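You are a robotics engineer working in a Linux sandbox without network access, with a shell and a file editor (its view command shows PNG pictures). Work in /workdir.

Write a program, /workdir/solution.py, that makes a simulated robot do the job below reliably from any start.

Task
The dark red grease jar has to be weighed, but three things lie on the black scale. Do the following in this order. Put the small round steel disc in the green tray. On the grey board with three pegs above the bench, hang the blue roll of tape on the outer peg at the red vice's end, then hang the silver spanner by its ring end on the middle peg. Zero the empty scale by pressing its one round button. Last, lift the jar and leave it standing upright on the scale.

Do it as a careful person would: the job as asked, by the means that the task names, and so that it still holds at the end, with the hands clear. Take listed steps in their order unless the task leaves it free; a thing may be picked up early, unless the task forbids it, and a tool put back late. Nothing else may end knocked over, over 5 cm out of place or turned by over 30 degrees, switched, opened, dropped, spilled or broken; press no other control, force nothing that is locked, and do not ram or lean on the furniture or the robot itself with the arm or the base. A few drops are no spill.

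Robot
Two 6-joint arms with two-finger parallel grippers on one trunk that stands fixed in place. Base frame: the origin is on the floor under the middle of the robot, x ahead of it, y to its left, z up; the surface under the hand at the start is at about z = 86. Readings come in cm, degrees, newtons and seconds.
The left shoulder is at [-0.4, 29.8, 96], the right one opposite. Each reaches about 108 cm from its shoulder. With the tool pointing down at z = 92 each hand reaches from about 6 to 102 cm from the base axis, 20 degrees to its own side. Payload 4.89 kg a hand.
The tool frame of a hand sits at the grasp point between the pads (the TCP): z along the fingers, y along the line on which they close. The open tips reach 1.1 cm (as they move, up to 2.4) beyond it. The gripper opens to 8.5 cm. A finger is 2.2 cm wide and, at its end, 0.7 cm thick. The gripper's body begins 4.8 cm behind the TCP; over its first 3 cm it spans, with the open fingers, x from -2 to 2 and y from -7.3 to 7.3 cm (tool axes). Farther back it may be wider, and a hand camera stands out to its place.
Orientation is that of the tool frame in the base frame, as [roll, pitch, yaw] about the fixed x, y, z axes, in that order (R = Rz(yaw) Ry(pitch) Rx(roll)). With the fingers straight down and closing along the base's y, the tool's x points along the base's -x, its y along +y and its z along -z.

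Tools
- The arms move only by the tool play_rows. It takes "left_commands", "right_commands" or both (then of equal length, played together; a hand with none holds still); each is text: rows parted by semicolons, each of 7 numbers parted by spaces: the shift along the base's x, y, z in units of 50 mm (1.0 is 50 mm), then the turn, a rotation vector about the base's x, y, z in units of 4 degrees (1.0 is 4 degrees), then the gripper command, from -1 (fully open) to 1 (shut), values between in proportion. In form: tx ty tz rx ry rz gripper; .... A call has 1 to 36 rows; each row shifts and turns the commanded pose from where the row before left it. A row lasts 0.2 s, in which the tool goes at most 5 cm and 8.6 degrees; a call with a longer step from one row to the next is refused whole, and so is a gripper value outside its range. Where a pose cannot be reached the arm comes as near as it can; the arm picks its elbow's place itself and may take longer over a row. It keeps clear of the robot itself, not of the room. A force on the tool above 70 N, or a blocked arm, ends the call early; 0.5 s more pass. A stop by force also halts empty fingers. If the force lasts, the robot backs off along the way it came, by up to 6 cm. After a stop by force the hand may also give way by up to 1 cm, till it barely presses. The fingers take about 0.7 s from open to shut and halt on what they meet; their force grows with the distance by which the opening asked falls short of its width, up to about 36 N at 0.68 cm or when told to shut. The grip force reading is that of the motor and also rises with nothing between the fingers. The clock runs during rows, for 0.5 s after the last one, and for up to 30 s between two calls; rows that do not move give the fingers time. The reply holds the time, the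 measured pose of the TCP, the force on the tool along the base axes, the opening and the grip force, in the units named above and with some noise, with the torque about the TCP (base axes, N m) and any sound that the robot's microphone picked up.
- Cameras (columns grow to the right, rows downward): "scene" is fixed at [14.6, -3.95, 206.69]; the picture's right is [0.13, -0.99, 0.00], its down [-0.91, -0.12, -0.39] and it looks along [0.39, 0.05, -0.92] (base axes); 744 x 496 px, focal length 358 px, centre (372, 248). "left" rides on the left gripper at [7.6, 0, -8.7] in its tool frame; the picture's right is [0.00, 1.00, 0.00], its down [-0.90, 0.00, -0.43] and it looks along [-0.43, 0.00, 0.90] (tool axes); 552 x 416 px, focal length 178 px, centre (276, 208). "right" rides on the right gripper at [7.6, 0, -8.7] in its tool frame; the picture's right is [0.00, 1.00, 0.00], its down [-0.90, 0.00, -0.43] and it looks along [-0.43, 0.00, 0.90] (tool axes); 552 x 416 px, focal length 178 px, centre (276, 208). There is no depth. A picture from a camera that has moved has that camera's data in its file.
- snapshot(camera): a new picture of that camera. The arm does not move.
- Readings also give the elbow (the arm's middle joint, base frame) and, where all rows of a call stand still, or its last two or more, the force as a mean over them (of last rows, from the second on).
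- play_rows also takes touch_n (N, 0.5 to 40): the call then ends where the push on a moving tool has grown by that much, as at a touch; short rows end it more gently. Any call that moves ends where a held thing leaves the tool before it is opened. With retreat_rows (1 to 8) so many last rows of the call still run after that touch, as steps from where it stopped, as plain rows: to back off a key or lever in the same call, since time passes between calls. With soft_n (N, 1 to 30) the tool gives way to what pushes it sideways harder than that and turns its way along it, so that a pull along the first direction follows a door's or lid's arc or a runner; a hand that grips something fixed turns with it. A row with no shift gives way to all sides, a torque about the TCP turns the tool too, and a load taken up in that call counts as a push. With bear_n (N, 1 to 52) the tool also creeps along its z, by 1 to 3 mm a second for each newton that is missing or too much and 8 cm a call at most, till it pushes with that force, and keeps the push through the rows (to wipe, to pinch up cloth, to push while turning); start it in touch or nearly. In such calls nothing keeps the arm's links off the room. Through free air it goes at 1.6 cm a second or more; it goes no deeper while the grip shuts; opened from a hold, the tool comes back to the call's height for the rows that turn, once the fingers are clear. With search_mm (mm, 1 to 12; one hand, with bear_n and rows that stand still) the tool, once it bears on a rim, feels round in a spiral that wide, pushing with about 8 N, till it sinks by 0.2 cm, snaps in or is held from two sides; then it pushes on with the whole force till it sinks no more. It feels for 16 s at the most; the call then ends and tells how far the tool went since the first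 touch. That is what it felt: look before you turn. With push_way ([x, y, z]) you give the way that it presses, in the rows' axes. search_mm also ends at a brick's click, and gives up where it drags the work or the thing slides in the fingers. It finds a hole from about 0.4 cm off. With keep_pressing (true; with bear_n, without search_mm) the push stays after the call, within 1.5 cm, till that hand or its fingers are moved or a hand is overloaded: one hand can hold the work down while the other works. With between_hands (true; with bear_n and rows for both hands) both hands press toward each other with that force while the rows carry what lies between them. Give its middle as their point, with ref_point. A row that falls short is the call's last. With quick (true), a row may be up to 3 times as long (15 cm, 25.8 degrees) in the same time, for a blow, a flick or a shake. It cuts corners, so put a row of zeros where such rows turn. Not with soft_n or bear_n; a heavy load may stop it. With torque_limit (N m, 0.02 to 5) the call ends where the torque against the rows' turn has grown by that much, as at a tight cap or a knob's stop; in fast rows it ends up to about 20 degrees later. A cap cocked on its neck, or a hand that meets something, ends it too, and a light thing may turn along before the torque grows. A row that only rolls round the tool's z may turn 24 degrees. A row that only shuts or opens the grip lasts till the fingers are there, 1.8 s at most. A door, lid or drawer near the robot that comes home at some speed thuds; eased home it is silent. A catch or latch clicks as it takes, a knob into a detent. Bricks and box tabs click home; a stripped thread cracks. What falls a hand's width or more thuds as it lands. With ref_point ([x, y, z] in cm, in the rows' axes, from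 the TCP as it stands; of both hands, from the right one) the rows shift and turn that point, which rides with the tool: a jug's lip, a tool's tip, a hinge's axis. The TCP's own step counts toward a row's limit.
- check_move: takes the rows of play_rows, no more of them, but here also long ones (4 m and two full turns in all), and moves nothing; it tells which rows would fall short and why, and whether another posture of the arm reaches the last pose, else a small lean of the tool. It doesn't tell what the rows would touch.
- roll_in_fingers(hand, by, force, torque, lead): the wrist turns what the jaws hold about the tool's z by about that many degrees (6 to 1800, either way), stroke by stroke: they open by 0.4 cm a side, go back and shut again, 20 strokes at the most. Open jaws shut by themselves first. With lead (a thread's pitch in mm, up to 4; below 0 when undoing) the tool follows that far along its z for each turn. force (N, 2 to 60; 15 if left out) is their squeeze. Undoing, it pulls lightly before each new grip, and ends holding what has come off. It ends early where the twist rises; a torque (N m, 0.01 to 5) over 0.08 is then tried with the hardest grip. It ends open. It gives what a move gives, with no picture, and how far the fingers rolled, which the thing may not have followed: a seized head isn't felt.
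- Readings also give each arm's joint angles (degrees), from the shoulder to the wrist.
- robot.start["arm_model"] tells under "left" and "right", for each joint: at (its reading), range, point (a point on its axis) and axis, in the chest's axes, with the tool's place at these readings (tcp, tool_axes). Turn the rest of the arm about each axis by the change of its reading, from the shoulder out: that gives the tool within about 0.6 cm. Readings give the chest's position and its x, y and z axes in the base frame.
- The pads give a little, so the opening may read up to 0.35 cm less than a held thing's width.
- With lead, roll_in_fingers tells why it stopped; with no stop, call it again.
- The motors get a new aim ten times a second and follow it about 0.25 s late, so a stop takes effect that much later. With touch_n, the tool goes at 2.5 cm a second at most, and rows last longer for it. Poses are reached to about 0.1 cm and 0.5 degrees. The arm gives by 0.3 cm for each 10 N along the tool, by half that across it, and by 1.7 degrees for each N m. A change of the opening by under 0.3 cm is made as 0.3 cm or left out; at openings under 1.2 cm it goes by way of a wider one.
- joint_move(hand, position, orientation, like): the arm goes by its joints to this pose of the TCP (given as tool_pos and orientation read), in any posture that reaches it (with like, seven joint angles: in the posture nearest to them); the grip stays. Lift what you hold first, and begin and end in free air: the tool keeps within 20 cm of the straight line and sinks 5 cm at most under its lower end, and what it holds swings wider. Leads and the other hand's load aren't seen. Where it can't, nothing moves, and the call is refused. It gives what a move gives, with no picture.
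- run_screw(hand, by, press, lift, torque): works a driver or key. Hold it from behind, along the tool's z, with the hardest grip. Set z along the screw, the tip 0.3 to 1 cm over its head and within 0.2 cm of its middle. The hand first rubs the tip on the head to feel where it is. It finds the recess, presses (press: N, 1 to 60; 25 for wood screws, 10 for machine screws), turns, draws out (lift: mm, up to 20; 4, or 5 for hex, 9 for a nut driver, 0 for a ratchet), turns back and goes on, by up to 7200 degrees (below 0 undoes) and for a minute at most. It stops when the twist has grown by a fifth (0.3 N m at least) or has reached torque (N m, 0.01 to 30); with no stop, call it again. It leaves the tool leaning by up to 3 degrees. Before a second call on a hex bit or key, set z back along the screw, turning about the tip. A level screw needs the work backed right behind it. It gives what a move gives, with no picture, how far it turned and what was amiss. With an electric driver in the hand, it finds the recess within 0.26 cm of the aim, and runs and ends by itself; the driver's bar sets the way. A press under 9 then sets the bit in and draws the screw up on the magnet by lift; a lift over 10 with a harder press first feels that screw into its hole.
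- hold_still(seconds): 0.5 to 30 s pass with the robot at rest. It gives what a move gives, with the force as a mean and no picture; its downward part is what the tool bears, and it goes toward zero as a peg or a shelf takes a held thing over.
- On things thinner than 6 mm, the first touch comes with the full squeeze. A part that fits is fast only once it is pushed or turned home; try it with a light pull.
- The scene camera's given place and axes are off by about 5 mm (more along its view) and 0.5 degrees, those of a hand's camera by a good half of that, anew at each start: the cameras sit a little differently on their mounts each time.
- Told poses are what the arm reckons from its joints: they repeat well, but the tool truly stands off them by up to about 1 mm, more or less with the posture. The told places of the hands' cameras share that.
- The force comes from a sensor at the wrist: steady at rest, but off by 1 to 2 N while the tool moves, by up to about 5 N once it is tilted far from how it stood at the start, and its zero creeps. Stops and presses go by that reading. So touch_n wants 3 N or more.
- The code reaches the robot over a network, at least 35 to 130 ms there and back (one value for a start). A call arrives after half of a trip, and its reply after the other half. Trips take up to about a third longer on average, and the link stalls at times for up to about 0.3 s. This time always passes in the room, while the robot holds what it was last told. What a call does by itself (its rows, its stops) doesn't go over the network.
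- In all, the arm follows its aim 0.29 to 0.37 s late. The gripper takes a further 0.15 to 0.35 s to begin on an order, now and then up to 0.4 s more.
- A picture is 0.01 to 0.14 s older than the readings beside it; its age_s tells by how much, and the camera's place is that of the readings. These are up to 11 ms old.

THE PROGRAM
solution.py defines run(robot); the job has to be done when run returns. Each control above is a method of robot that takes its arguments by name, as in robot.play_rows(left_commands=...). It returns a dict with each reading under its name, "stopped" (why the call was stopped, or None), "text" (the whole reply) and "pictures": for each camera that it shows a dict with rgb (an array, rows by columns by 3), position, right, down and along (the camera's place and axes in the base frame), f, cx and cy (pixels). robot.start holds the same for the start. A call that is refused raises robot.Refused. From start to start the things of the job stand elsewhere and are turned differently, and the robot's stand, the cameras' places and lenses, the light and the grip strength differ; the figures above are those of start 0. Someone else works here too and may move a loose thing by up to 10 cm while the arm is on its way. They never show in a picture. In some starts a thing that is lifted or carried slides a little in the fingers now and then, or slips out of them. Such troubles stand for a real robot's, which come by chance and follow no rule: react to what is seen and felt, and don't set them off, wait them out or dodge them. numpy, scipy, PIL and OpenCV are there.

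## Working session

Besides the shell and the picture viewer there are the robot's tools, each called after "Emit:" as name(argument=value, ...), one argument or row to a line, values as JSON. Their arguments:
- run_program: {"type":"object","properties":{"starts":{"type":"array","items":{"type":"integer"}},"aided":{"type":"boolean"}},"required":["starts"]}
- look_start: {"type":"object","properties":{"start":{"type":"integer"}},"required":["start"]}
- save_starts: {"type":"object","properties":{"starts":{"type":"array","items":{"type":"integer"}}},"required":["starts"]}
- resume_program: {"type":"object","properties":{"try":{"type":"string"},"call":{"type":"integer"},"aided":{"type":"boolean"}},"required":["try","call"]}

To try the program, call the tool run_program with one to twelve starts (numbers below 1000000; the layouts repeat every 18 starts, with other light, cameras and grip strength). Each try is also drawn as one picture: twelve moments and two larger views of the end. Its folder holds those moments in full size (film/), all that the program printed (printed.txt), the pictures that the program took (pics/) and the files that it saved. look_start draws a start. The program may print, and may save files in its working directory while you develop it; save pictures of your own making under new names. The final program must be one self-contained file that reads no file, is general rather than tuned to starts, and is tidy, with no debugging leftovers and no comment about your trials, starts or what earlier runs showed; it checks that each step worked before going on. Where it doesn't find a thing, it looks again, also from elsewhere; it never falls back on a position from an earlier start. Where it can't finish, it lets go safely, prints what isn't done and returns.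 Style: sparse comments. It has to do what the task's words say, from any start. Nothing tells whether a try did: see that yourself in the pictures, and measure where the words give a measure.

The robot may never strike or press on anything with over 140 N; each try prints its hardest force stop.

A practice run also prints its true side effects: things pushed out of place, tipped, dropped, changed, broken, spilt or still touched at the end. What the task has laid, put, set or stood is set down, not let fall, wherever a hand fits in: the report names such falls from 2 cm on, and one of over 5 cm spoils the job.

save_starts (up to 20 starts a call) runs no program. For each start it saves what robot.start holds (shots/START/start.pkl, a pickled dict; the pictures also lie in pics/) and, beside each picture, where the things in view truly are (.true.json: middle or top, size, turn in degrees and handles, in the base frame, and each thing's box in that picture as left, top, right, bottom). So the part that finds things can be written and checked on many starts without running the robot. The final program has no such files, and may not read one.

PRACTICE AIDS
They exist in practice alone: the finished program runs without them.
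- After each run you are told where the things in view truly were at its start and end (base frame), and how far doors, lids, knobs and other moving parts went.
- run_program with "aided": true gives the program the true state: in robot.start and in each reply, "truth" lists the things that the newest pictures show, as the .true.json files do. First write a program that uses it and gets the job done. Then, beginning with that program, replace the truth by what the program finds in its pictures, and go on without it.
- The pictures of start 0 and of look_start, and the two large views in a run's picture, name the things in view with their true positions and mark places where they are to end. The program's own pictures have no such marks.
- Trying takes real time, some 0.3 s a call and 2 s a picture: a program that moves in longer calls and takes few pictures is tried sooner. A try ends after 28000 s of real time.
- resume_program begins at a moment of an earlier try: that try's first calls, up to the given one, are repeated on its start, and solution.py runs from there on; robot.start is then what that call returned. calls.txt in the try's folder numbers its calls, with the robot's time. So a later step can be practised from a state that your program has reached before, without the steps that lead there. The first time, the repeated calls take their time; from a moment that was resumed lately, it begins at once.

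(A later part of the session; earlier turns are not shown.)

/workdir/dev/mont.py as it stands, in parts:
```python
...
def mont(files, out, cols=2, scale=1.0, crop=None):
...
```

```bash
cd /workdir; ls; ls dev runs; cat dev/geo.py dev/show.py dev/mont.py; cat dev/aided.py
```

```text
dev
pics
runs
shots
solution.py
start0
dev:
aided.py
geo.py
lib0.py
mont.py
show.py

runs:
002_start0
003_start0
004_start0
005_start1
005_start2
005_start3
005_start4
005_start5
005_start6
005_start7
005_start8
005_start9
006_start10
006_start12
006_start13
006_start14
006_start15
006_start17
import pickle, cv2, numpy as np, json, glob
def load(f):
    o=pickle.load(open(f,'rb')); return list(o['pictures'].values())[0]
def loadpng(f):
    p=json.load(open(f[:-4]+'.json'))
    for k in ('position','right','down','along'): p[k]=np.array(p[k],float)
    p['rgb']=cv2.imread(f)[:,:,::-1].copy(); return p
def proj(p,X):
    d=np.asarray(X,float)-p['position']; z=d@p['along']
    return np.stack([p['cx']+p['f']*(d@p['right'])/z,p['cy']+p['f']*(d@p['down'])/z],-1)
def ray(p,u,v):
    d=p['along']+p['right']*(u-p['cx'])/p['f']+p['down']*(v-p['cy'])/p['f']; return d/np.linalg.norm(d)
def tri(obs):
    A=np.zeros((3,3)); b=np.zeros(3)
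    for p,u,v in obs:
        d=ray(p,u,v); M=np.eye(3)-np.outer(d,d); A+=M; b+=M@p['position']
    X=np.linalg.solve(A,b); return X,[np.round(proj(p,X)-[u,v],1) for p,u,v in obs]
def ortho(p,c,z,half,res):
    n=int(2*half*res); t=(np.arange(n)+.5)/res-half
    X=np.stack(np.broadcast_arrays(c[0]-t[:,None],c[1]-t[None,:],z),-1)
    uv=proj(p,X).astype(np.float32)-0.5
    return cv2.remap(p['rgb'],uv[...,0],uv[...,1],cv2.INTER_CUBIC)
def grid(im,c,half,res,step=1):
    im=im.copy()
    for k in np.arange(np.ceil(c[0]-half),c[0]+half,step):
        r=int((c[0]+half-k)*res); im[r:r+1,::6]=(255,255,0); cv2.putText(im,'%d'%k,(0,r),0,.35,(255,255,0))
    for k in np.arange(np.ceil(c[1]-half),c[1]+half,step):
        r=int((c[1]+half-k)*res); im[::6,r:r+1]=(255,255,0); cv2.putText(im,'%d'%k,(r,10),0,.35,(255,255,0))
    return im
import sys; sys.path.insert(0,'/workdir/dev')
from geo import *; from mont import mont
def show(files, cols=4, scale=0.8, out='/tmp/v.png', crop=None):
    ims=[]
    for f in files:
        im=load(f)['rgb'][:,:,::-1].copy()
        if crop: im=im[crop[1]:crop[3],crop[0]:crop[2]].copy()
        im=cv2.resize(im,None,fx=scale,fy=scale,interpolation=cv2.INTER_CUBIC)
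        cv2.putText(im,f.split('runs/')[-1],(3,12),0,0.4,(0,255,255),1); ims.append(im)
    mont(ims,out,cols,1)
if __name__=='__main__': show(sys.argv[3:],int(sys.argv[1]),float(sys.argv[2]))
import sys, cv2, numpy as np
def mont(files, out, cols=2, scale=1.0, crop=None):
    ims=[]
    for f in files:
        im=cv2.imread(f) if isinstance(f,str) else f
        if crop: im=im[crop[1]:crop[3],crop[0]:crop[2]]
        im=cv2.resize(im,None,fx=scale,fy=scale,interpolation=cv2.INTER_CUBIC)
        if isinstance(f,str): cv2.putText(im,'/'.join(f.split('/')[-3:]),(3,12),0,0.4,(0,255,255),1)
        ims.append(im)
    H=max(i.shape[0] for i in ims); W=max(i.shape[1] for i in ims)
    rows=(len(ims)+cols-1)//cols
    M=np.zeros((rows*H,cols*W,3),np.uint8)
    for k,i in enumerate(ims): M[k//cols*H:k//cols*H+i.shape[0],k%cols*W:k%cols*W+i.shape[1]]=i
    cv2.imwrite(out,M)
if __name__=='__main__':
    mont(sys.argv[3:],'/tmp/v.png',int(sys.argv[1]),float(sys.argv[2]))
import pickle
import numpy as np
from scipy.spatial.transform import Rotation as Rot

def axes(spin, lift=0):
    return Rot.from_euler('zy', [spin, -lift], degrees=True).as_matrix() @ np.diag([-1., 1, -1])

def tip(w):
    return np.sqrt(5.715 ** 2 - (w / 2 - 0.5) ** 2) - 3.3

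class Arm:
    def __init__(s, robot, side):
        s.r, s.side, s.last, s.g, s.spin, s.lift = robot, side, robot.start, -1, 0, 0
    @property
    def pos(s): return np.array(s.last[s.side + '_tool_pos'])
    @property
    def R(s): return Rot.from_euler('xyz', s.last[s.side + '_orientation'], degrees=True).as_matrix()
    def __getitem__(s, k): return s.last[s.side + '_' + k]
    def say(s, what):
        snd = [l for l in s.last['text'].split('\n') if not l.startswith(('left', 'right', 'chest', 'time'))]
        print('%5.1f' % s.last['time_s'], what, s['tool_pos'], 'j6', s['joint angles'][-1], 'F', s['ft_force'], 'op', s['opening'], s['grip_force'], s.last['stopped'] or '', snd if snd and not s.last['stopped'] else '')
    def play(s, poses, **kw):
        p, R = s.pos, s.R; rows = []
        for q, Q in poses:
            rows.append(' '.join('%.5f' % v for v in [*((q - p) / 5), *(Rot.from_matrix(Q @ R.T).as_rotvec(degrees=True) / 4), s.g])); p, R = q, Q
        for k in range(0, len(rows), 36):
            s.last = s.r.play_rows(**{s.side + '_commands': ';'.join(rows[k:k + 36])}, **kw)
            if s.last['stopped']: break
    def go(s, p=None, spin=None, lift=None, step=4., at=(0, 0, 0), **kw):
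        at = np.array(at, float)
        a = np.r_[s.pos + s.R @ at, s.spin, s.lift]
        b = np.r_[a[:3] if p is None else p, s.spin if spin is None else spin, s.lift if lift is None else lift]
        n = int(max(1, np.ceil(np.linalg.norm((b - a)[:3]) / step), np.ceil(np.linalg.norm((b - a)[3:]) / min(7.5, 8 * step))))
        qs = [a + (b - a) * k / n for k in range(1, n + 1)]
        s.play([(q[:3] - axes(*q[3:]) @ at, axes(*q[3:])) for q in qs], **kw)
        s.spin, s.lift = min(qs + [a], key=lambda q: Rot.from_matrix(axes(*q[3:]) @ s.R.T).magnitude())[3:]
        s.say('go %s' % np.round(b, 2))
    def grip(s, w):
        s.g = 1 - 2 * w / 8.5
        s.last = s.r.play_rows(**{s.side + '_commands': '0 0 0 0 0 0 %.4f' % s.g}); s.say('grip')

def run(robot):
    T = {}; n = [0]
    def note(o):
        for t in o.get('truth') or []: T[t['name']] = t
    note(robot.start)
    L, R = Arm(robot, 'left'), Arm(robot, 'right')
    def snap(a, name, cam=None):
        o = robot.snapshot(camera=cam or a.side); note(o); n[0] += 1
        o.update(tool=a.pos, axes=a.R, opening=a['opening'], all=dict(T))
        pickle.dump(o, open('%02d_%s.pkl' % (n[0], name), 'wb'))
    def at(name): t = T[name]; return np.array(t.get('centre', t.get('top')))
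    def hang(peg):
        return at(peg) + [-3.8, 0, 0.6]
    L.go([30, 42, 135])
    R.go([60, 4, 138], 175, 60); snap(R, 'survey')
    R.go([60, -24, 138], 170, 60); snap(R, 'survey')
    R.go([62, -24, 118], 170, 25); snap(R, 'survey')
    R.go([62, 8, 118], 175, 25); snap(R, 'survey')
    def look(name, z=104):
        c = at(name); R.go([c[0] + 6, c[1], 112], 0, 0); R.go([c[0] + 6, c[1], z]); snap(R, 'look_' + name.split()[-1])
    def pick(name, c, spin, w0, w1, gap):
        R.go([c[0], c[1], 104], spin, 0); R.grip(w0)
        R.go([c[0], c[1], 95.5]); snap(R, 'hover_' + name)
        R.go([c[0], c[1], 87.8 + tip(w0) + 0.6], step=2)
        R.go([c[0], c[1], 87.8 + tip(w0) - 0.3], step=0.1, touch_n=3)
        R.go(R.pos + [0, 0, gap + tip(w1) - tip(w0)])
        R.grip(0)
        R.go(R.pos + [0, 0, 5], step=1.5); snap(R, 'held_' + name)
        R.go([c[0], c[1], 110])
    def best_spin(c, w, skip):
        best = []
        for sp in range(-90, 91, 10):
            A = axes(sp); pts = np.array([c + A[:, 1] * sg * (w / 2 + 0.4) + A[:, 0] * k for sg in (-1, 1) for k in (-1.1, 0, 1.1)])[:, :2]
            d = [np.linalg.norm(pts - at('parts scale tare button')[:2], axis=1).min() - 0.8]
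            if skip < 1: d.append(np.linalg.norm(pts - at('insulating tape')[:2], axis=1).min() - 3.1)
            y = np.radians(T['spanner']['yaw'])
            d += [np.linalg.norm(pts - at('spanner')[:2] - k * np.array([np.cos(y), np.sin(y)]), axis=1).min() - 1.2 for k in range(-8, 9)]
            big = np.array([c + A[:, 1] * 7.3, c - A[:, 1] * 7.3, c + A[:, 0] * 10])[:, :2]
            d.append(np.linalg.norm(big - at('grease jar')[:2], axis=1).min() - 7)
            best.append((min(min(d), 1.5) - abs(sp) * 0.002, sp))
        return max(best)[1]
    for k in range(3):
        look('steel setting disc'); c = at('steel setting disc')
        pick('disc', c, best_spin(c, 4.6, 0), 4.6, 3.2, 0.1)
        if R['opening'] > 1: break
    c = at('green pass tray'); far = c[0] > at('right peg')[0] - 14; lift = 25 if far else 0
    R.go([min(c[0], at('right peg')[0] - 10), c[1], 110], 0, lift); snap(R, 'look_tray')
    R.go([c[0], c[1], 97]); snap(R, 'hover_tray')
    R.go([c[0], c[1], 90], step=2); R.go([c[0], c[1], 88], step=0.1, touch_n=3); R.grip(4.8)
    R.go([c[0], c[1], 97]); snap(R, 'done_disc')
    R.go([min(c[0], at('right peg')[0] - 10), c[1], 110]); R.grip(8.5)

    for k in range(3):
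        look('insulating tape'); c = at('insulating tape')
        pick('tape', c, best_spin(c, 7.8, 1), 7.8, 6.2, 0.15)
        if R['opening'] > 1: break
    t = hang('right peg'); C = [0, 0, tip(6.2) + 0.15 - 0.95]
    R.go([t[0] - 14, t[1], t[2]], 173, 80, at=C)
    for dx, dy, dz in [(-8, -6, -3), (-8, 6, -3), (-5, 0, -3)]:
        R.go(t + [dx, dy, dz], at=C); snap(R, 'peg_tape')
    R.go(t + [-2.5, 0, -0.4], 173, 85, at=C)
    R.go(t + [3.3, 0, -0.4], at=C, step=0.4, touch_n=4)
    R.go(t + [3.3, 0, -2.8], at=C, step=0.1, touch_n=3)
    R.grip(8.5); R.go(R.pos + [-9, 0, 0], step=2); snap(R, 'done_tape')
    R.go([t[0] - 16, t[1], 128])

    for k in range(3):
        look('spanner'); y = np.radians(T['spanner']['yaw']); u = -np.array([np.cos(y), np.sin(y), 0])
        c = at('spanner') + u * 0.35; spin = (np.degrees(np.arctan2(u[1], u[0])) + 180 + 150) % 360 - 150
        pick('spanner', c, spin, 3.2, 1.3, 0.0)
        if R['opening'] > 1: break
    t = hang('middle peg'); C = np.array([7.3, 0, tip(1.3) - 0.45]); d = np.array([0.77, 0, -0.64])
    R.go([t[0] - 18, t[1] - 4, t[2] + 3], 175, 52, at=C)
    for dx, dy, dz in [(-4, -6, 0), (-4, 6, 0), (-4, 0, -1)]:
        R.go(t + [dx, dy, dz], at=C); snap(R, 'peg_spanner')
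    R.go(t - 2 * d, at=C, step=1); snap(R, 'aim_spanner')
    R.go(t + 0.9 * d, at=C, step=0.15, touch_n=3); snap(R, 'on_spanner')
    R.go(t + [1.15, 0, -0.82], 175, 70, at=C, step=0.15, touch_n=3)
    R.go(t + [1.7, 0, -0.9], 174, 85, at=C, step=0.15, touch_n=3)
    R.go(t + [3.5, 0, -0.9], 174, 85, at=C, step=0.2, touch_n=3); snap(R, 'in_spanner')
    R.go(t + [3.5, 0, -1.8], at=C, step=0.08, touch_n=3)
    R.grip(3.5); R.go(R.pos + [-9, 0, 0], step=2); R.grip(8.5); snap(R, 'done_spanner')
    R.go([t[0] - 18, t[1] - 4, 128])

    look('parts scale pan'); b = at('parts scale tare button')
    R.grip(0); R.go([b[0], b[1], 95.5]); snap(R, 'hover_button')
    R.go([b[0], b[1], 88.1 + 2.4 + 0.6], step=2)
    R.go([b[0], b[1], 88.1 + 2.4 - 0.8], step=0.05, touch_n=3)
    z = R.pos[2]
    for f in (5, 10, 20):
        R.last = robot.play_rows(right_commands=';'.join(['0 0 0 0 0 0 1'] * 5), bear_n=f, keep_pressing=True); R.say('bear'); print('BUTTON', f, z, R.pos[2], [t['now'] for t in R.last.get('truth', []) if 'button' in t['name']])
    R.go([b[0], b[1], 96]); snap(R, 'done_button'); R.grip(8.5)

    j = at('grease jar'); R.go([b[0], b[1], 112]); R.go([j[0] + 7.6, j[1], 114]); snap(R, 'look_jar')
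    j = at('grease jar'); R.grip(6.5); R.go([j[0], j[1], 108]); snap(R, 'hover_jar')
    R.go([j[0], j[1], 99.55 + tip(4)], step=0.5, touch_n=4); R.grip(0)
    R.go(R.pos + [0, 0, 4.5], step=1); R.last = robot.hold_still(seconds=1); print(R['mean force']); snap(R, 'held_jar')
    p = at('parts scale pan'); R.go([p[0], p[1], R.pos[2]], step=2); snap(R, 'over_scale')
    R.go(R.pos + [0, 0, -2], step=1); R.go(R.pos + [0, 0, -1.5], step=0.1, touch_n=8); R.grip(7)
    R.go(R.pos + [0, 0, 10]); snap(R, 'done_jar'); snap(R, 'scene', 'scene')
    print('.' + ' ' * 3000 + '.')
```

```bash
cd /workdir; grep -n -i -E "stop|thud|left the" runs/006_start10/printed.txt | cut -c1-250 | head -40; echo ----; grep -n -i -E "stop|thud|left the" runs/006_start12/printed.txt | cut -c1-250 | head -40
```

```text
12: 29.9 go [ 41.1  -14.8   89.62   0.     0.  ] [41.14, -14.76, 89.98] j6 20.6 F [-0.1, 0.3, 0.1] op 4.64 0.1 stopped in row 9 (right hand): the force on the tool changed by as much as was asked; the commanded pose now lies on the row's line, as far
20: 44.8 go [ 86.4 -20.6  88.    0.   25. ] [86.41, -20.64, 89.33] j6 5.6 F [0.5, -0.4, 0.6] op 3.12 19.2 stopped in row 10 (right hand): the force on the tool changed by as much as was asked; the commanded pose now lies on the row's line, as far alo
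31: 62.2 go [42.7  -6.8  88.79  0.    0.  ] [42.71, -6.77, 89.17] j6 28.7 F [-0.1, 0.0, 0.6] op 7.83 0.3 stopped in row 8 (right hand): the force on the tool changed by as much as was asked; the commanded pose now lies on the row's line, as far along
42: 88.1 go [ 97.5 -12.  130.1 173.   85. ] [96.56, -11.97, 130.79] j6 -172.0 F [0.0, -1.5, 2.1] op 6.12 19.1 stopped in row 22 (right hand): the force on the tool changed by as much as was asked; the commanded pose now lies on the row's line, as far
52:109.7 go [ 53.4   -9.65  89.81 -90.     0.  ] [53.48, -9.6, 90.14] j6 111.0 F [0.2, 0.2, 0.3] op 3.17 0.1 stopped in row 10 (right hand): the force on the tool changed by as much as was asked; the commanded pose now lies on the row's line, as far 
63:139.2 go [ 95.35   4.   132.08 175.    70.  ] [89.37, 4.54, 127.22] j6 -160.0 F [0.0, -0.3, 0.3] op 1.28 19.5 stopped in row 6 (right hand): the force on the tool changed by as much as was asked; the commanded pose now lies on the row's line, as f
64:140.8 go [ 95.9   4.  132.  174.   85. ] [89.72, 4.58, 126.94] j6 -161.6 F [0.1, -0.7, -0.3] op 1.28 19.6 stopped in row 5 (right hand): the force on the tool changed by as much as was asked; the commanded pose now lies on the row's line, as far a
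65:142.4 go [ 97.7   4.  132.  174.   85. ] [90.69, 4.63, 126.45] j6 -164.1 F [0.5, -1.0, 0.3] op 1.28 19.8 stopped in row 5 (right hand): the force on the tool changed by as much as was asked; the commanded pose now lies on the row's line, as far al
66:147.8 go [ 97.7    4.   131.1  174.61  68.64] [92.21, 4.62, 125.67] j6 -164.5 F [0.3, -1.2, 2.0] op 1.28 19.8 stopped in row 24 (right hand): the force on the tool changed by as much as was asked; the commanded pose now lies on the row's line, as 
76:171.1 go [ 38.5 -15.5  89.7   0.    0. ] [38.49, -15.45, 90.29] j6 20.4 F [0.2, 0.2, 1.8] op 0.0 10.2 stopped in row 20 (right hand): the force on the tool changed by as much as was asked; the commanded pose now lies on the row's line, as far alon
81:176.6 bear [38.51, -15.48, 90.28] j6 20.4 F [-0.1, 1.4, 2.1] op 0.0 10.0 stopped in row 5 (right hand): the force on the tool passed its limit at 104 N (the readings are from after the stop); the commanded pose is now the measured one 
83:177.6 go [ 38.5 -15.5  96.    0.    0. ] [38.49, -15.5, 95.93] j6 20.7 F [-0.2, 0.6, -0.5] op 0.0 16.8  ['stops so far: 1, the hardest at 104 N']
84:179.4 grip [38.44, -15.51, 95.97] j6 20.7 F [0.2, 0.5, -0.4] op 8.47 0.1  ['stops so far: 1, the hardest at 104 N']
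85:181.1 go [ 38.5 -15.5 112.    0.    0. ] [38.52, -15.48, 112.01] j6 20.6 F [-0.1, 1.0, -0.4] op 8.47 0.0  ['stops so far: 1, the hardest at 104 N']
86:184.3 go [ 52.8  32.9 114.    0.    0. ] [50.77, 26.2, 113.52] j6 47.3 F [-0.4, 0.6, -0.3] op 8.47 0.1  ['stops so far: 1, the hardest at 104 N']
87:185.7 grip [50.78, 26.2, 113.53] j6 47.2 F [0.0, 0.8, -0.8] op 6.49 0.0  ['stops so far: 1, the hardest at 104 N']
88:187.2 go [ 45.2  32.9 108.    0.    0. ] [45.12, 32.76, 107.96] j6 53.3 F [0.0, 0.5, -0.5] op 6.49 0.1  ['stops so far: 1, the hardest at 104 N']
89:190.6 go [ 45.2   32.9  101.76   0.     0.  ] [45.3, 32.96, 101.83] j6 53.2 F [0.2, 0.6, -0.5] op 6.49 0.1  ['stops so far: 1, the hardest at 104 N']
90:192.7 grip [45.28, 32.97, 101.83] j6 53.3 F [-1.1, 0.2, 1.2] op 4.0 19.4  ['stops so far: 1, the hardest at 104 N']
91:194.4 go [ 45.28  32.97 106.33   0.     0.  ] [45.39, 33.06, 106.3] j6 53.3 F [0.3, 0.6, -8.2] op 4.0 20.2  ['stops so far: 1, the hardest at 104 N']
93:201.2 go [ 48.9 -10.  106.3   0.    0. ] [48.88, -10.11, 106.27] j6 21.7 F [-0.3, 1.1, -8.5] op 4.0 19.8  ['stops so far: 1, the hardest at 104 N']
94:202.3 go [ 48.88 -10.11 104.27   0.     0.  ] [48.91, -10.1, 104.3] j6 22.2 F [0.0, 0.3, -7.9] op 4.0 20.1  ['stops so far: 1, the hardest at 104 N']
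95:205.3 go [ 48.91 -10.1  102.8    0.     0.  ] [48.85, -10.11, 103.6] j6 21.9 F [-0.3, 0.3, -5.1] op 4.0 19.8 stopped in row 12 (right hand): the force on the tool changed by as much as was asked; the commanded pose now lies on the row's line, as f
96:206.6 grip [48.85, -10.11, 103.6] j6 21.9 F [0.0, 0.4, -0.4] op 7.04 0.1  ['stops so far: 1, the hardest at 104 N']
97:207.9 go [ 48.85 -10.11 113.6    0.     0.  ] [48.84, -10.12, 113.61] j6 21.9 F [-0.2, 0.7, -0.9] op 7.08 0.1  ['stops so far: 1, the hardest at 104 N']
----
12: 29.3 go [ 30.5  -16.8   89.62 -10.     0.  ] [30.55, -16.75, 89.85] j6 32.9 F [0.3, 0.1, 0.5] op 4.64 0.1 stopped in row 10 (right hand): the force on the tool changed by as much as was asked; the commanded pose now lies on the row's line, as far
20: 43.6 go [ 45.4 -32.9  88.    0.    0. ] [45.45, -32.9, 88.79] j6 -5.8 F [-0.3, 0.6, 0.5] op 3.16 35.1 stopped in row 14 (right hand): the force on the tool changed by as much as was asked; the commanded pose now lies on the row's line, as far alo
31: 60.1 go [32.3  -6.2  88.79  0.    0.  ] [32.31, -6.16, 89.46] j6 35.8 F [-0.1, 0.5, 3.4] op 8.09 0.3 stopped in row 7 (right hand): the force on the tool changed by as much as was asked; the commanded pose now lies on the row's line, as far along
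34: 64.2 go [32.31 -6.19 95.26  0.    0.  ] [32.27, -6.24, 91.11] j6 36.6 F [0.1, 0.8, 0.0] op 2.81 21.1 stopped in row 1 (right hand): the held thing left the tool; the commanded pose is now the measured one 
41: 79.4 go [ 97.5 -12.  132.5 173.   85. ] [92.88, -11.97, 132.57] j6 -171.7 F [1.0, -1.1, 2.0] op 2.84 21.0 stopped in row 8 (right hand): the force on the tool changed by as much as was asked; the commanded pose now lies on the row's line, as far 
42: 80.8 go [ 97.5 -12.  130.1 173.   85. ] [92.87, -11.98, 132.52] j6 -171.9 F [1.2, -1.1, 1.0] op 2.84 21.5 stopped in row 4 (right hand): the force on the tool changed by as much as was asked; the commanded pose now lies on the row's line, as far 
52:103.4 go [ 45.25  -9.35  89.81 -99.     0.  ] [45.26, -9.31, 90.04] j6 123.5 F [-0.3, 0.7, 1.5] op 3.19 0.0 stopped in row 9 (right hand): the force on the tool changed by as much as was asked; the commanded pose now lies on the row's line, as far
66:140.9 go [ 97.7   4.  131.1 174.   85. ] [95.17, 4.75, 124.62] j6 -171.7 F [0.9, -1.6, 2.1] op 1.36 34.5 stopped in row 7 (right hand): the force on the tool changed by as much as was asked; the commanded pose now lies on the row's line, as far al
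76:164.4 go [ 27.8 -15.5  89.7   0.    0. ] [27.89, -15.53, 90.3] j6 27.3 F [-0.1, -0.5, 2.6] op 0.0 25.3 stopped in row 22 (right hand): the force on the tool changed by as much as was asked; the commanded pose now lies on the row's line, as far alo
95:194.6 go [ 38.24  -9.99 102.97   0.     0.  ] [38.25, -9.96, 104.38] j6 27.6 F [0.0, 1.4, -5.2] op 3.97 35.2 stopped in row 6 (right hand): the force on the tool changed by as much as was asked; the commanded pose now lies on the row's line, as fa
```

```bash
cd /workdir; sed -n 58,83p runs/006_start10/printed.txt | cut -c1-200; echo; sed -n 26,36p runs/006_start12/printed.txt | cut -c1-200; cat runs/006_start10/calls.txt | sed -n 95,112p | cut -c1-200
```

```text
125.5 go [ 90.2  -2.  132.9 175.   52. ] [84.24, -1.44, 128.24] j6 -160.1 F [0.2, -0.5, -0.1] op 1.28 19.8  
128.0 go [ 90.2  10.  132.9 175.   52. ] [84.08, 10.58, 128.54] j6 -154.2 F [-0.1, -0.2, 0.1] op 1.28 20.5  
130.1 go [ 90.2   4.  131.9 175.   52. ] [84.2, 4.87, 127.36] j6 -156.6 F [0.3, -0.2, 0.0] op 1.28 19.6  
131.8 go [ 92.66   4.   134.18 175.    52.  ] [86.71, 4.61, 129.58] j6 -157.7 F [0.4, -0.5, -0.2] op 1.28 19.9  
137.3 go [ 94.89   4.   132.32 175.    52.  ] [88.78, 4.48, 127.9] j6 -158.0 F [0.0, -0.3, 0.2] op 1.28 19.5  
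139.2 go [ 95.35   4.   132.08 175.    70.  ] [89.37, 4.54, 127.22] j6 -160.0 F [0.0, -0.3, 0.3] op 1.28 19.5 stopped in row 6 (right hand): the force on the tool changed by as much as was asked; the 
140.8 go [ 95.9   4.  132.  174.   85. ] [89.72, 4.58, 126.94] j6 -161.6 F [0.1, -0.7, -0.3] op 1.28 19.6 stopped in row 5 (right hand): the force on the tool changed by as much as was asked; the comm
142.4 go [ 97.7   4.  132.  174.   85. ] [90.69, 4.63, 126.45] j6 -164.1 F [0.5, -1.0, 0.3] op 1.28 19.8 stopped in row 5 (right hand): the force on the tool changed by as much as was asked; the comma
147.8 go [ 97.7    4.   131.1  174.61  68.64] [92.21, 4.62, 125.67] j6 -164.5 F [0.3, -1.2, 2.0] op 1.28 19.8 stopped in row 24 (right hand): the force on the tool changed by as much as was asked; the
149.3 grip [92.12, 4.63, 125.62] j6 -164.5 F [0.1, -1.0, 0.8] op 3.48 0.2  
151.1 go [ 83.12   4.63 125.62 174.61  68.64] [83.13, 4.61, 125.59] j6 -162.9 F [0.2, -0.5, 1.1] op 3.48 0.1  
152.8 grip [83.1, 4.63, 125.64] j6 -162.9 F [0.6, -0.4, 1.0] op 8.47 0.1  
154.2 go [ 76.2    0.   128.   174.61  68.64] [76.23, -0.0, 127.97] j6 -163.2 F [0.5, -0.5, 0.5] op 8.47 0.1  
160.1 go [ 54.9 -10.  112.    0.    0. ] [54.9, -9.83, 112.15] j6 20.2 F [0.2, 0.6, 0.0] op 8.47 0.2  
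161.4 go [ 54.9 -10.  104.    0.    0. ] [54.89, -10.03, 103.98] j6 20.1 F [0.2, 0.5, 0.0] op 8.47 0.0  
163.3 grip [54.91, -10.03, 103.97] j6 20.0 F [0.0, 0.4, 0.2] op 0.0 16.1  
165.0 go [ 38.5 -15.5  95.5   0.    0. ] [38.49, -15.5, 95.53] j6 20.7 F [-0.2, 0.2, -0.3] op 0.0 16.4  
166.4 go [ 38.5 -15.5  91.1   0.    0. ] [38.5, -15.49, 91.03] j6 20.6 F [-0.1, 0.6, -0.6] op 0.0 16.1  
171.1 go [ 38.5 -15.5  89.7   0.    0. ] [38.49, -15.45, 90.29] j6 20.4 F [0.2, 0.2, 1.8] op 0.0 10.2 stopped in row 20 (right hand): the force on the tool changed by as much as was asked; the command
172.8 bear [38.47, -15.49, 90.23] j6 20.4 F [-1.1, -0.1, 5.5] op 0.0 10.3  
BUTTON 5 90.29 90.23 [0.2]
174.5 bear [38.47, -15.49, 90.23] j6 20.4 F [-1.8, -0.5, 8.3] op 0.0 9.3  
BUTTON 10 90.29 90.23 [0.2]
176.6 bear [38.51, -15.48, 90.28] j6 20.4 F [-0.1, 1.4, 2.1] op 0.0 10.0 stopped in row 5 (right hand): the force on the tool passed its limit at 104 N (the readings are from after the stop); the comm
BUTTON 20 90.29 90.28 [0.17]
177.6 go [ 38.5 -15.5  96.    0.    0. ] [38.49, -15.5, 95.93] j6 20.7 F [-0.2, 0.6, -0.5] op 0.0 16.8  ['stops so far: 1, the hardest at 104 N']

 52.8 go [ 38.3  -6.2 104.    0.    0. ] [38.31, -6.21, 104.04] j6 31.6 F [0.3, 0.1, -0.2] op 8.53 0.1  
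 54.0 go [ 32.3  -6.2 104.    0.    0. ] [32.29, -6.13, 104.02] j6 36.7 F [-0.2, 0.7, 0.7] op 8.53 0.1  
 55.4 grip [32.29, -6.13, 104.03] j6 36.6 F [-0.4, 1.0, 0.6] op 7.83 0.0  
 56.7 go [32.3 -6.2 95.5  0.   0. ] [32.32, -6.22, 95.39] j6 36.0 F [0.1, 0.9, 0.2] op 7.8 0.1  
 58.1 go [32.3  -6.2  89.69  0.    0.  ] [32.28, -6.2, 89.92] j6 36.3 F [0.4, -0.7, 4.3] op 8.09 2.1  
 60.1 go [32.3  -6.2  88.79  0.    0.  ] [32.31, -6.16, 89.46] j6 35.8 F [-0.1, 0.5, 3.4] op 8.09 0.3 stopped in row 7 (right hand): the force on the tool changed by as much as was asked; the commande
 61.1 go [32.31 -6.16 90.11  0.    0.  ] [32.32, -6.23, 90.17] j6 35.9 F [0.1, 0.9, 3.0] op 8.0 0.9  
 63.4 grip [32.31, -6.19, 90.26] j6 35.9 F [-0.2, 0.3, 4.8] op 2.81 21.8  
 64.2 go [32.31 -6.19 95.26  0.    0.  ] [32.27, -6.24, 91.11] j6 36.6 F [0.1, 0.8, 0.0] op 2.81 21.1 stopped in row 1 (right hand): the held thing left the tool; the commanded pose is now the measure
 66.0 go [ 32.3  -6.2 110.    0.    0. ] [32.26, -6.22, 110.0] j6 36.2 F [0.1, 0.1, -0.3] op 2.81 21.6  
 71.9 go [ 80.2 -12.  132.9 173.   80. ] [79.23, -11.89, 133.13] j6 -169.6 F [1.6, -1.6, 1.0] op 2.81 21.2  
95 151.1 s play_rows
96 152.8 s play_rows
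97 152.9 s snapshot
98 154.2 s play_rows
99 160.1 s play_rows
100 161.4 s play_rows
101 161.4 s snapshot
102 163.3 s play_rows
103 165.0 s play_rows
104 165.1 s snapshot
105 166.4 s play_rows
106 171.1 s play_rows
107 172.8 s play_rows
108 174.5 s play_rows
109 176.6 s play_rows
110 177.6 s play_rows
111 177.7 s snapshot
112 179.4 s play_rows
```

```bash
cd /workdir; python dev/show.py 3 0.9 runs/006_start12/*look_tape.pkl runs/006_start12/*hover_tape.pkl runs/006_start12/*held_tape.pkl  runs/006_start10/*aim_spanner.pkl runs/006_start10/*on_spanner.pkl runs/006_start10/*in_spanner.pkl; ls runs/006_start12 | head -50 | tr '\n' ' '
```

```text
01_survey.pkl 02_survey.pkl 03_survey.pkl 04_survey.pkl 05_look_disc.pkl 06_hover_disc.pkl 07_held_disc.pkl 08_look_tray.pkl 09_hover_tray.pkl 10_done_disc.pkl 11_look_tape.pkl 12_hover_tape.pkl 13_held_tape.pkl 14_peg_tape.pkl 15_peg_tape.pkl 16_peg_tape.pkl 17_done_tape.pkl 18_look_spanner.pkl 19_hover_spanner.pkl 20_held_spanner.pkl 21_peg_spanner.pkl 22_peg_spanner.pkl 23_peg_spanner.pkl 24_aim_spanner.pkl 25_on_spanner.pkl 26_in_spanner.pkl 27_done_spanner.pkl 28_look_pan.pkl 29_hover_button.pkl 30_done_button.pkl 31_look_jar.pkl 32_hover_jar.pkl 33_held_jar.pkl 34_over_scale.pkl 35_done_jar.pkl 36_scene.pkl calls.txt film film.png pics printed.txt solution.py 
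```

View /tmp/v.png

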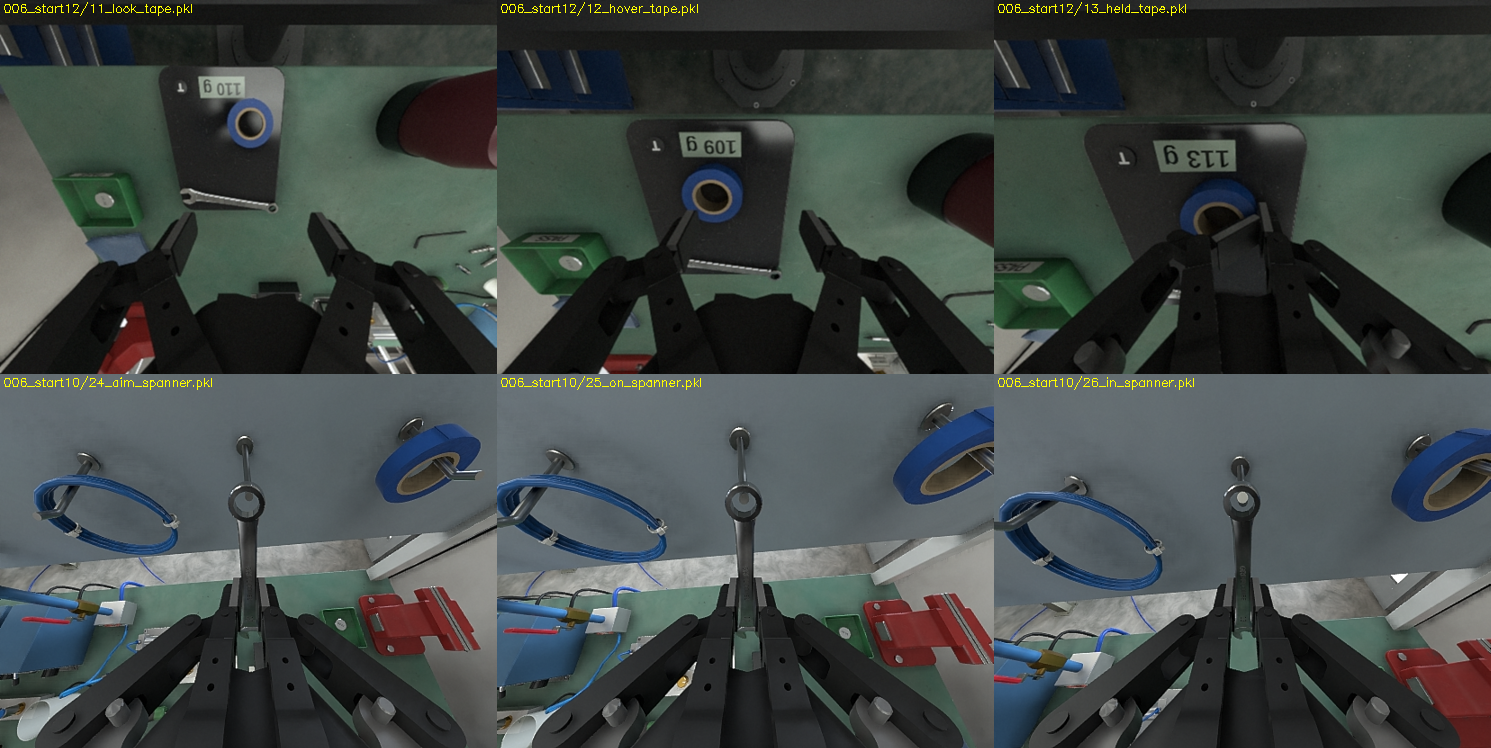

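```bash
cd /workdir; python - <<'E'
import sys; sys.path.insert(0,'dev')
from mont import mont
mont(['shots/%d/pics/000_scene.png'%k for k in (1,4,7,11,13,16)],'/tmp/v.png',3,0.85)
mont(['shots/%d/pics/000_%s.png'%(k,s) for k in (1,4,11,16) for s in ('left','right')],'/tmp/v2.png',4,0.8)
E
```

```text
(no output)
```

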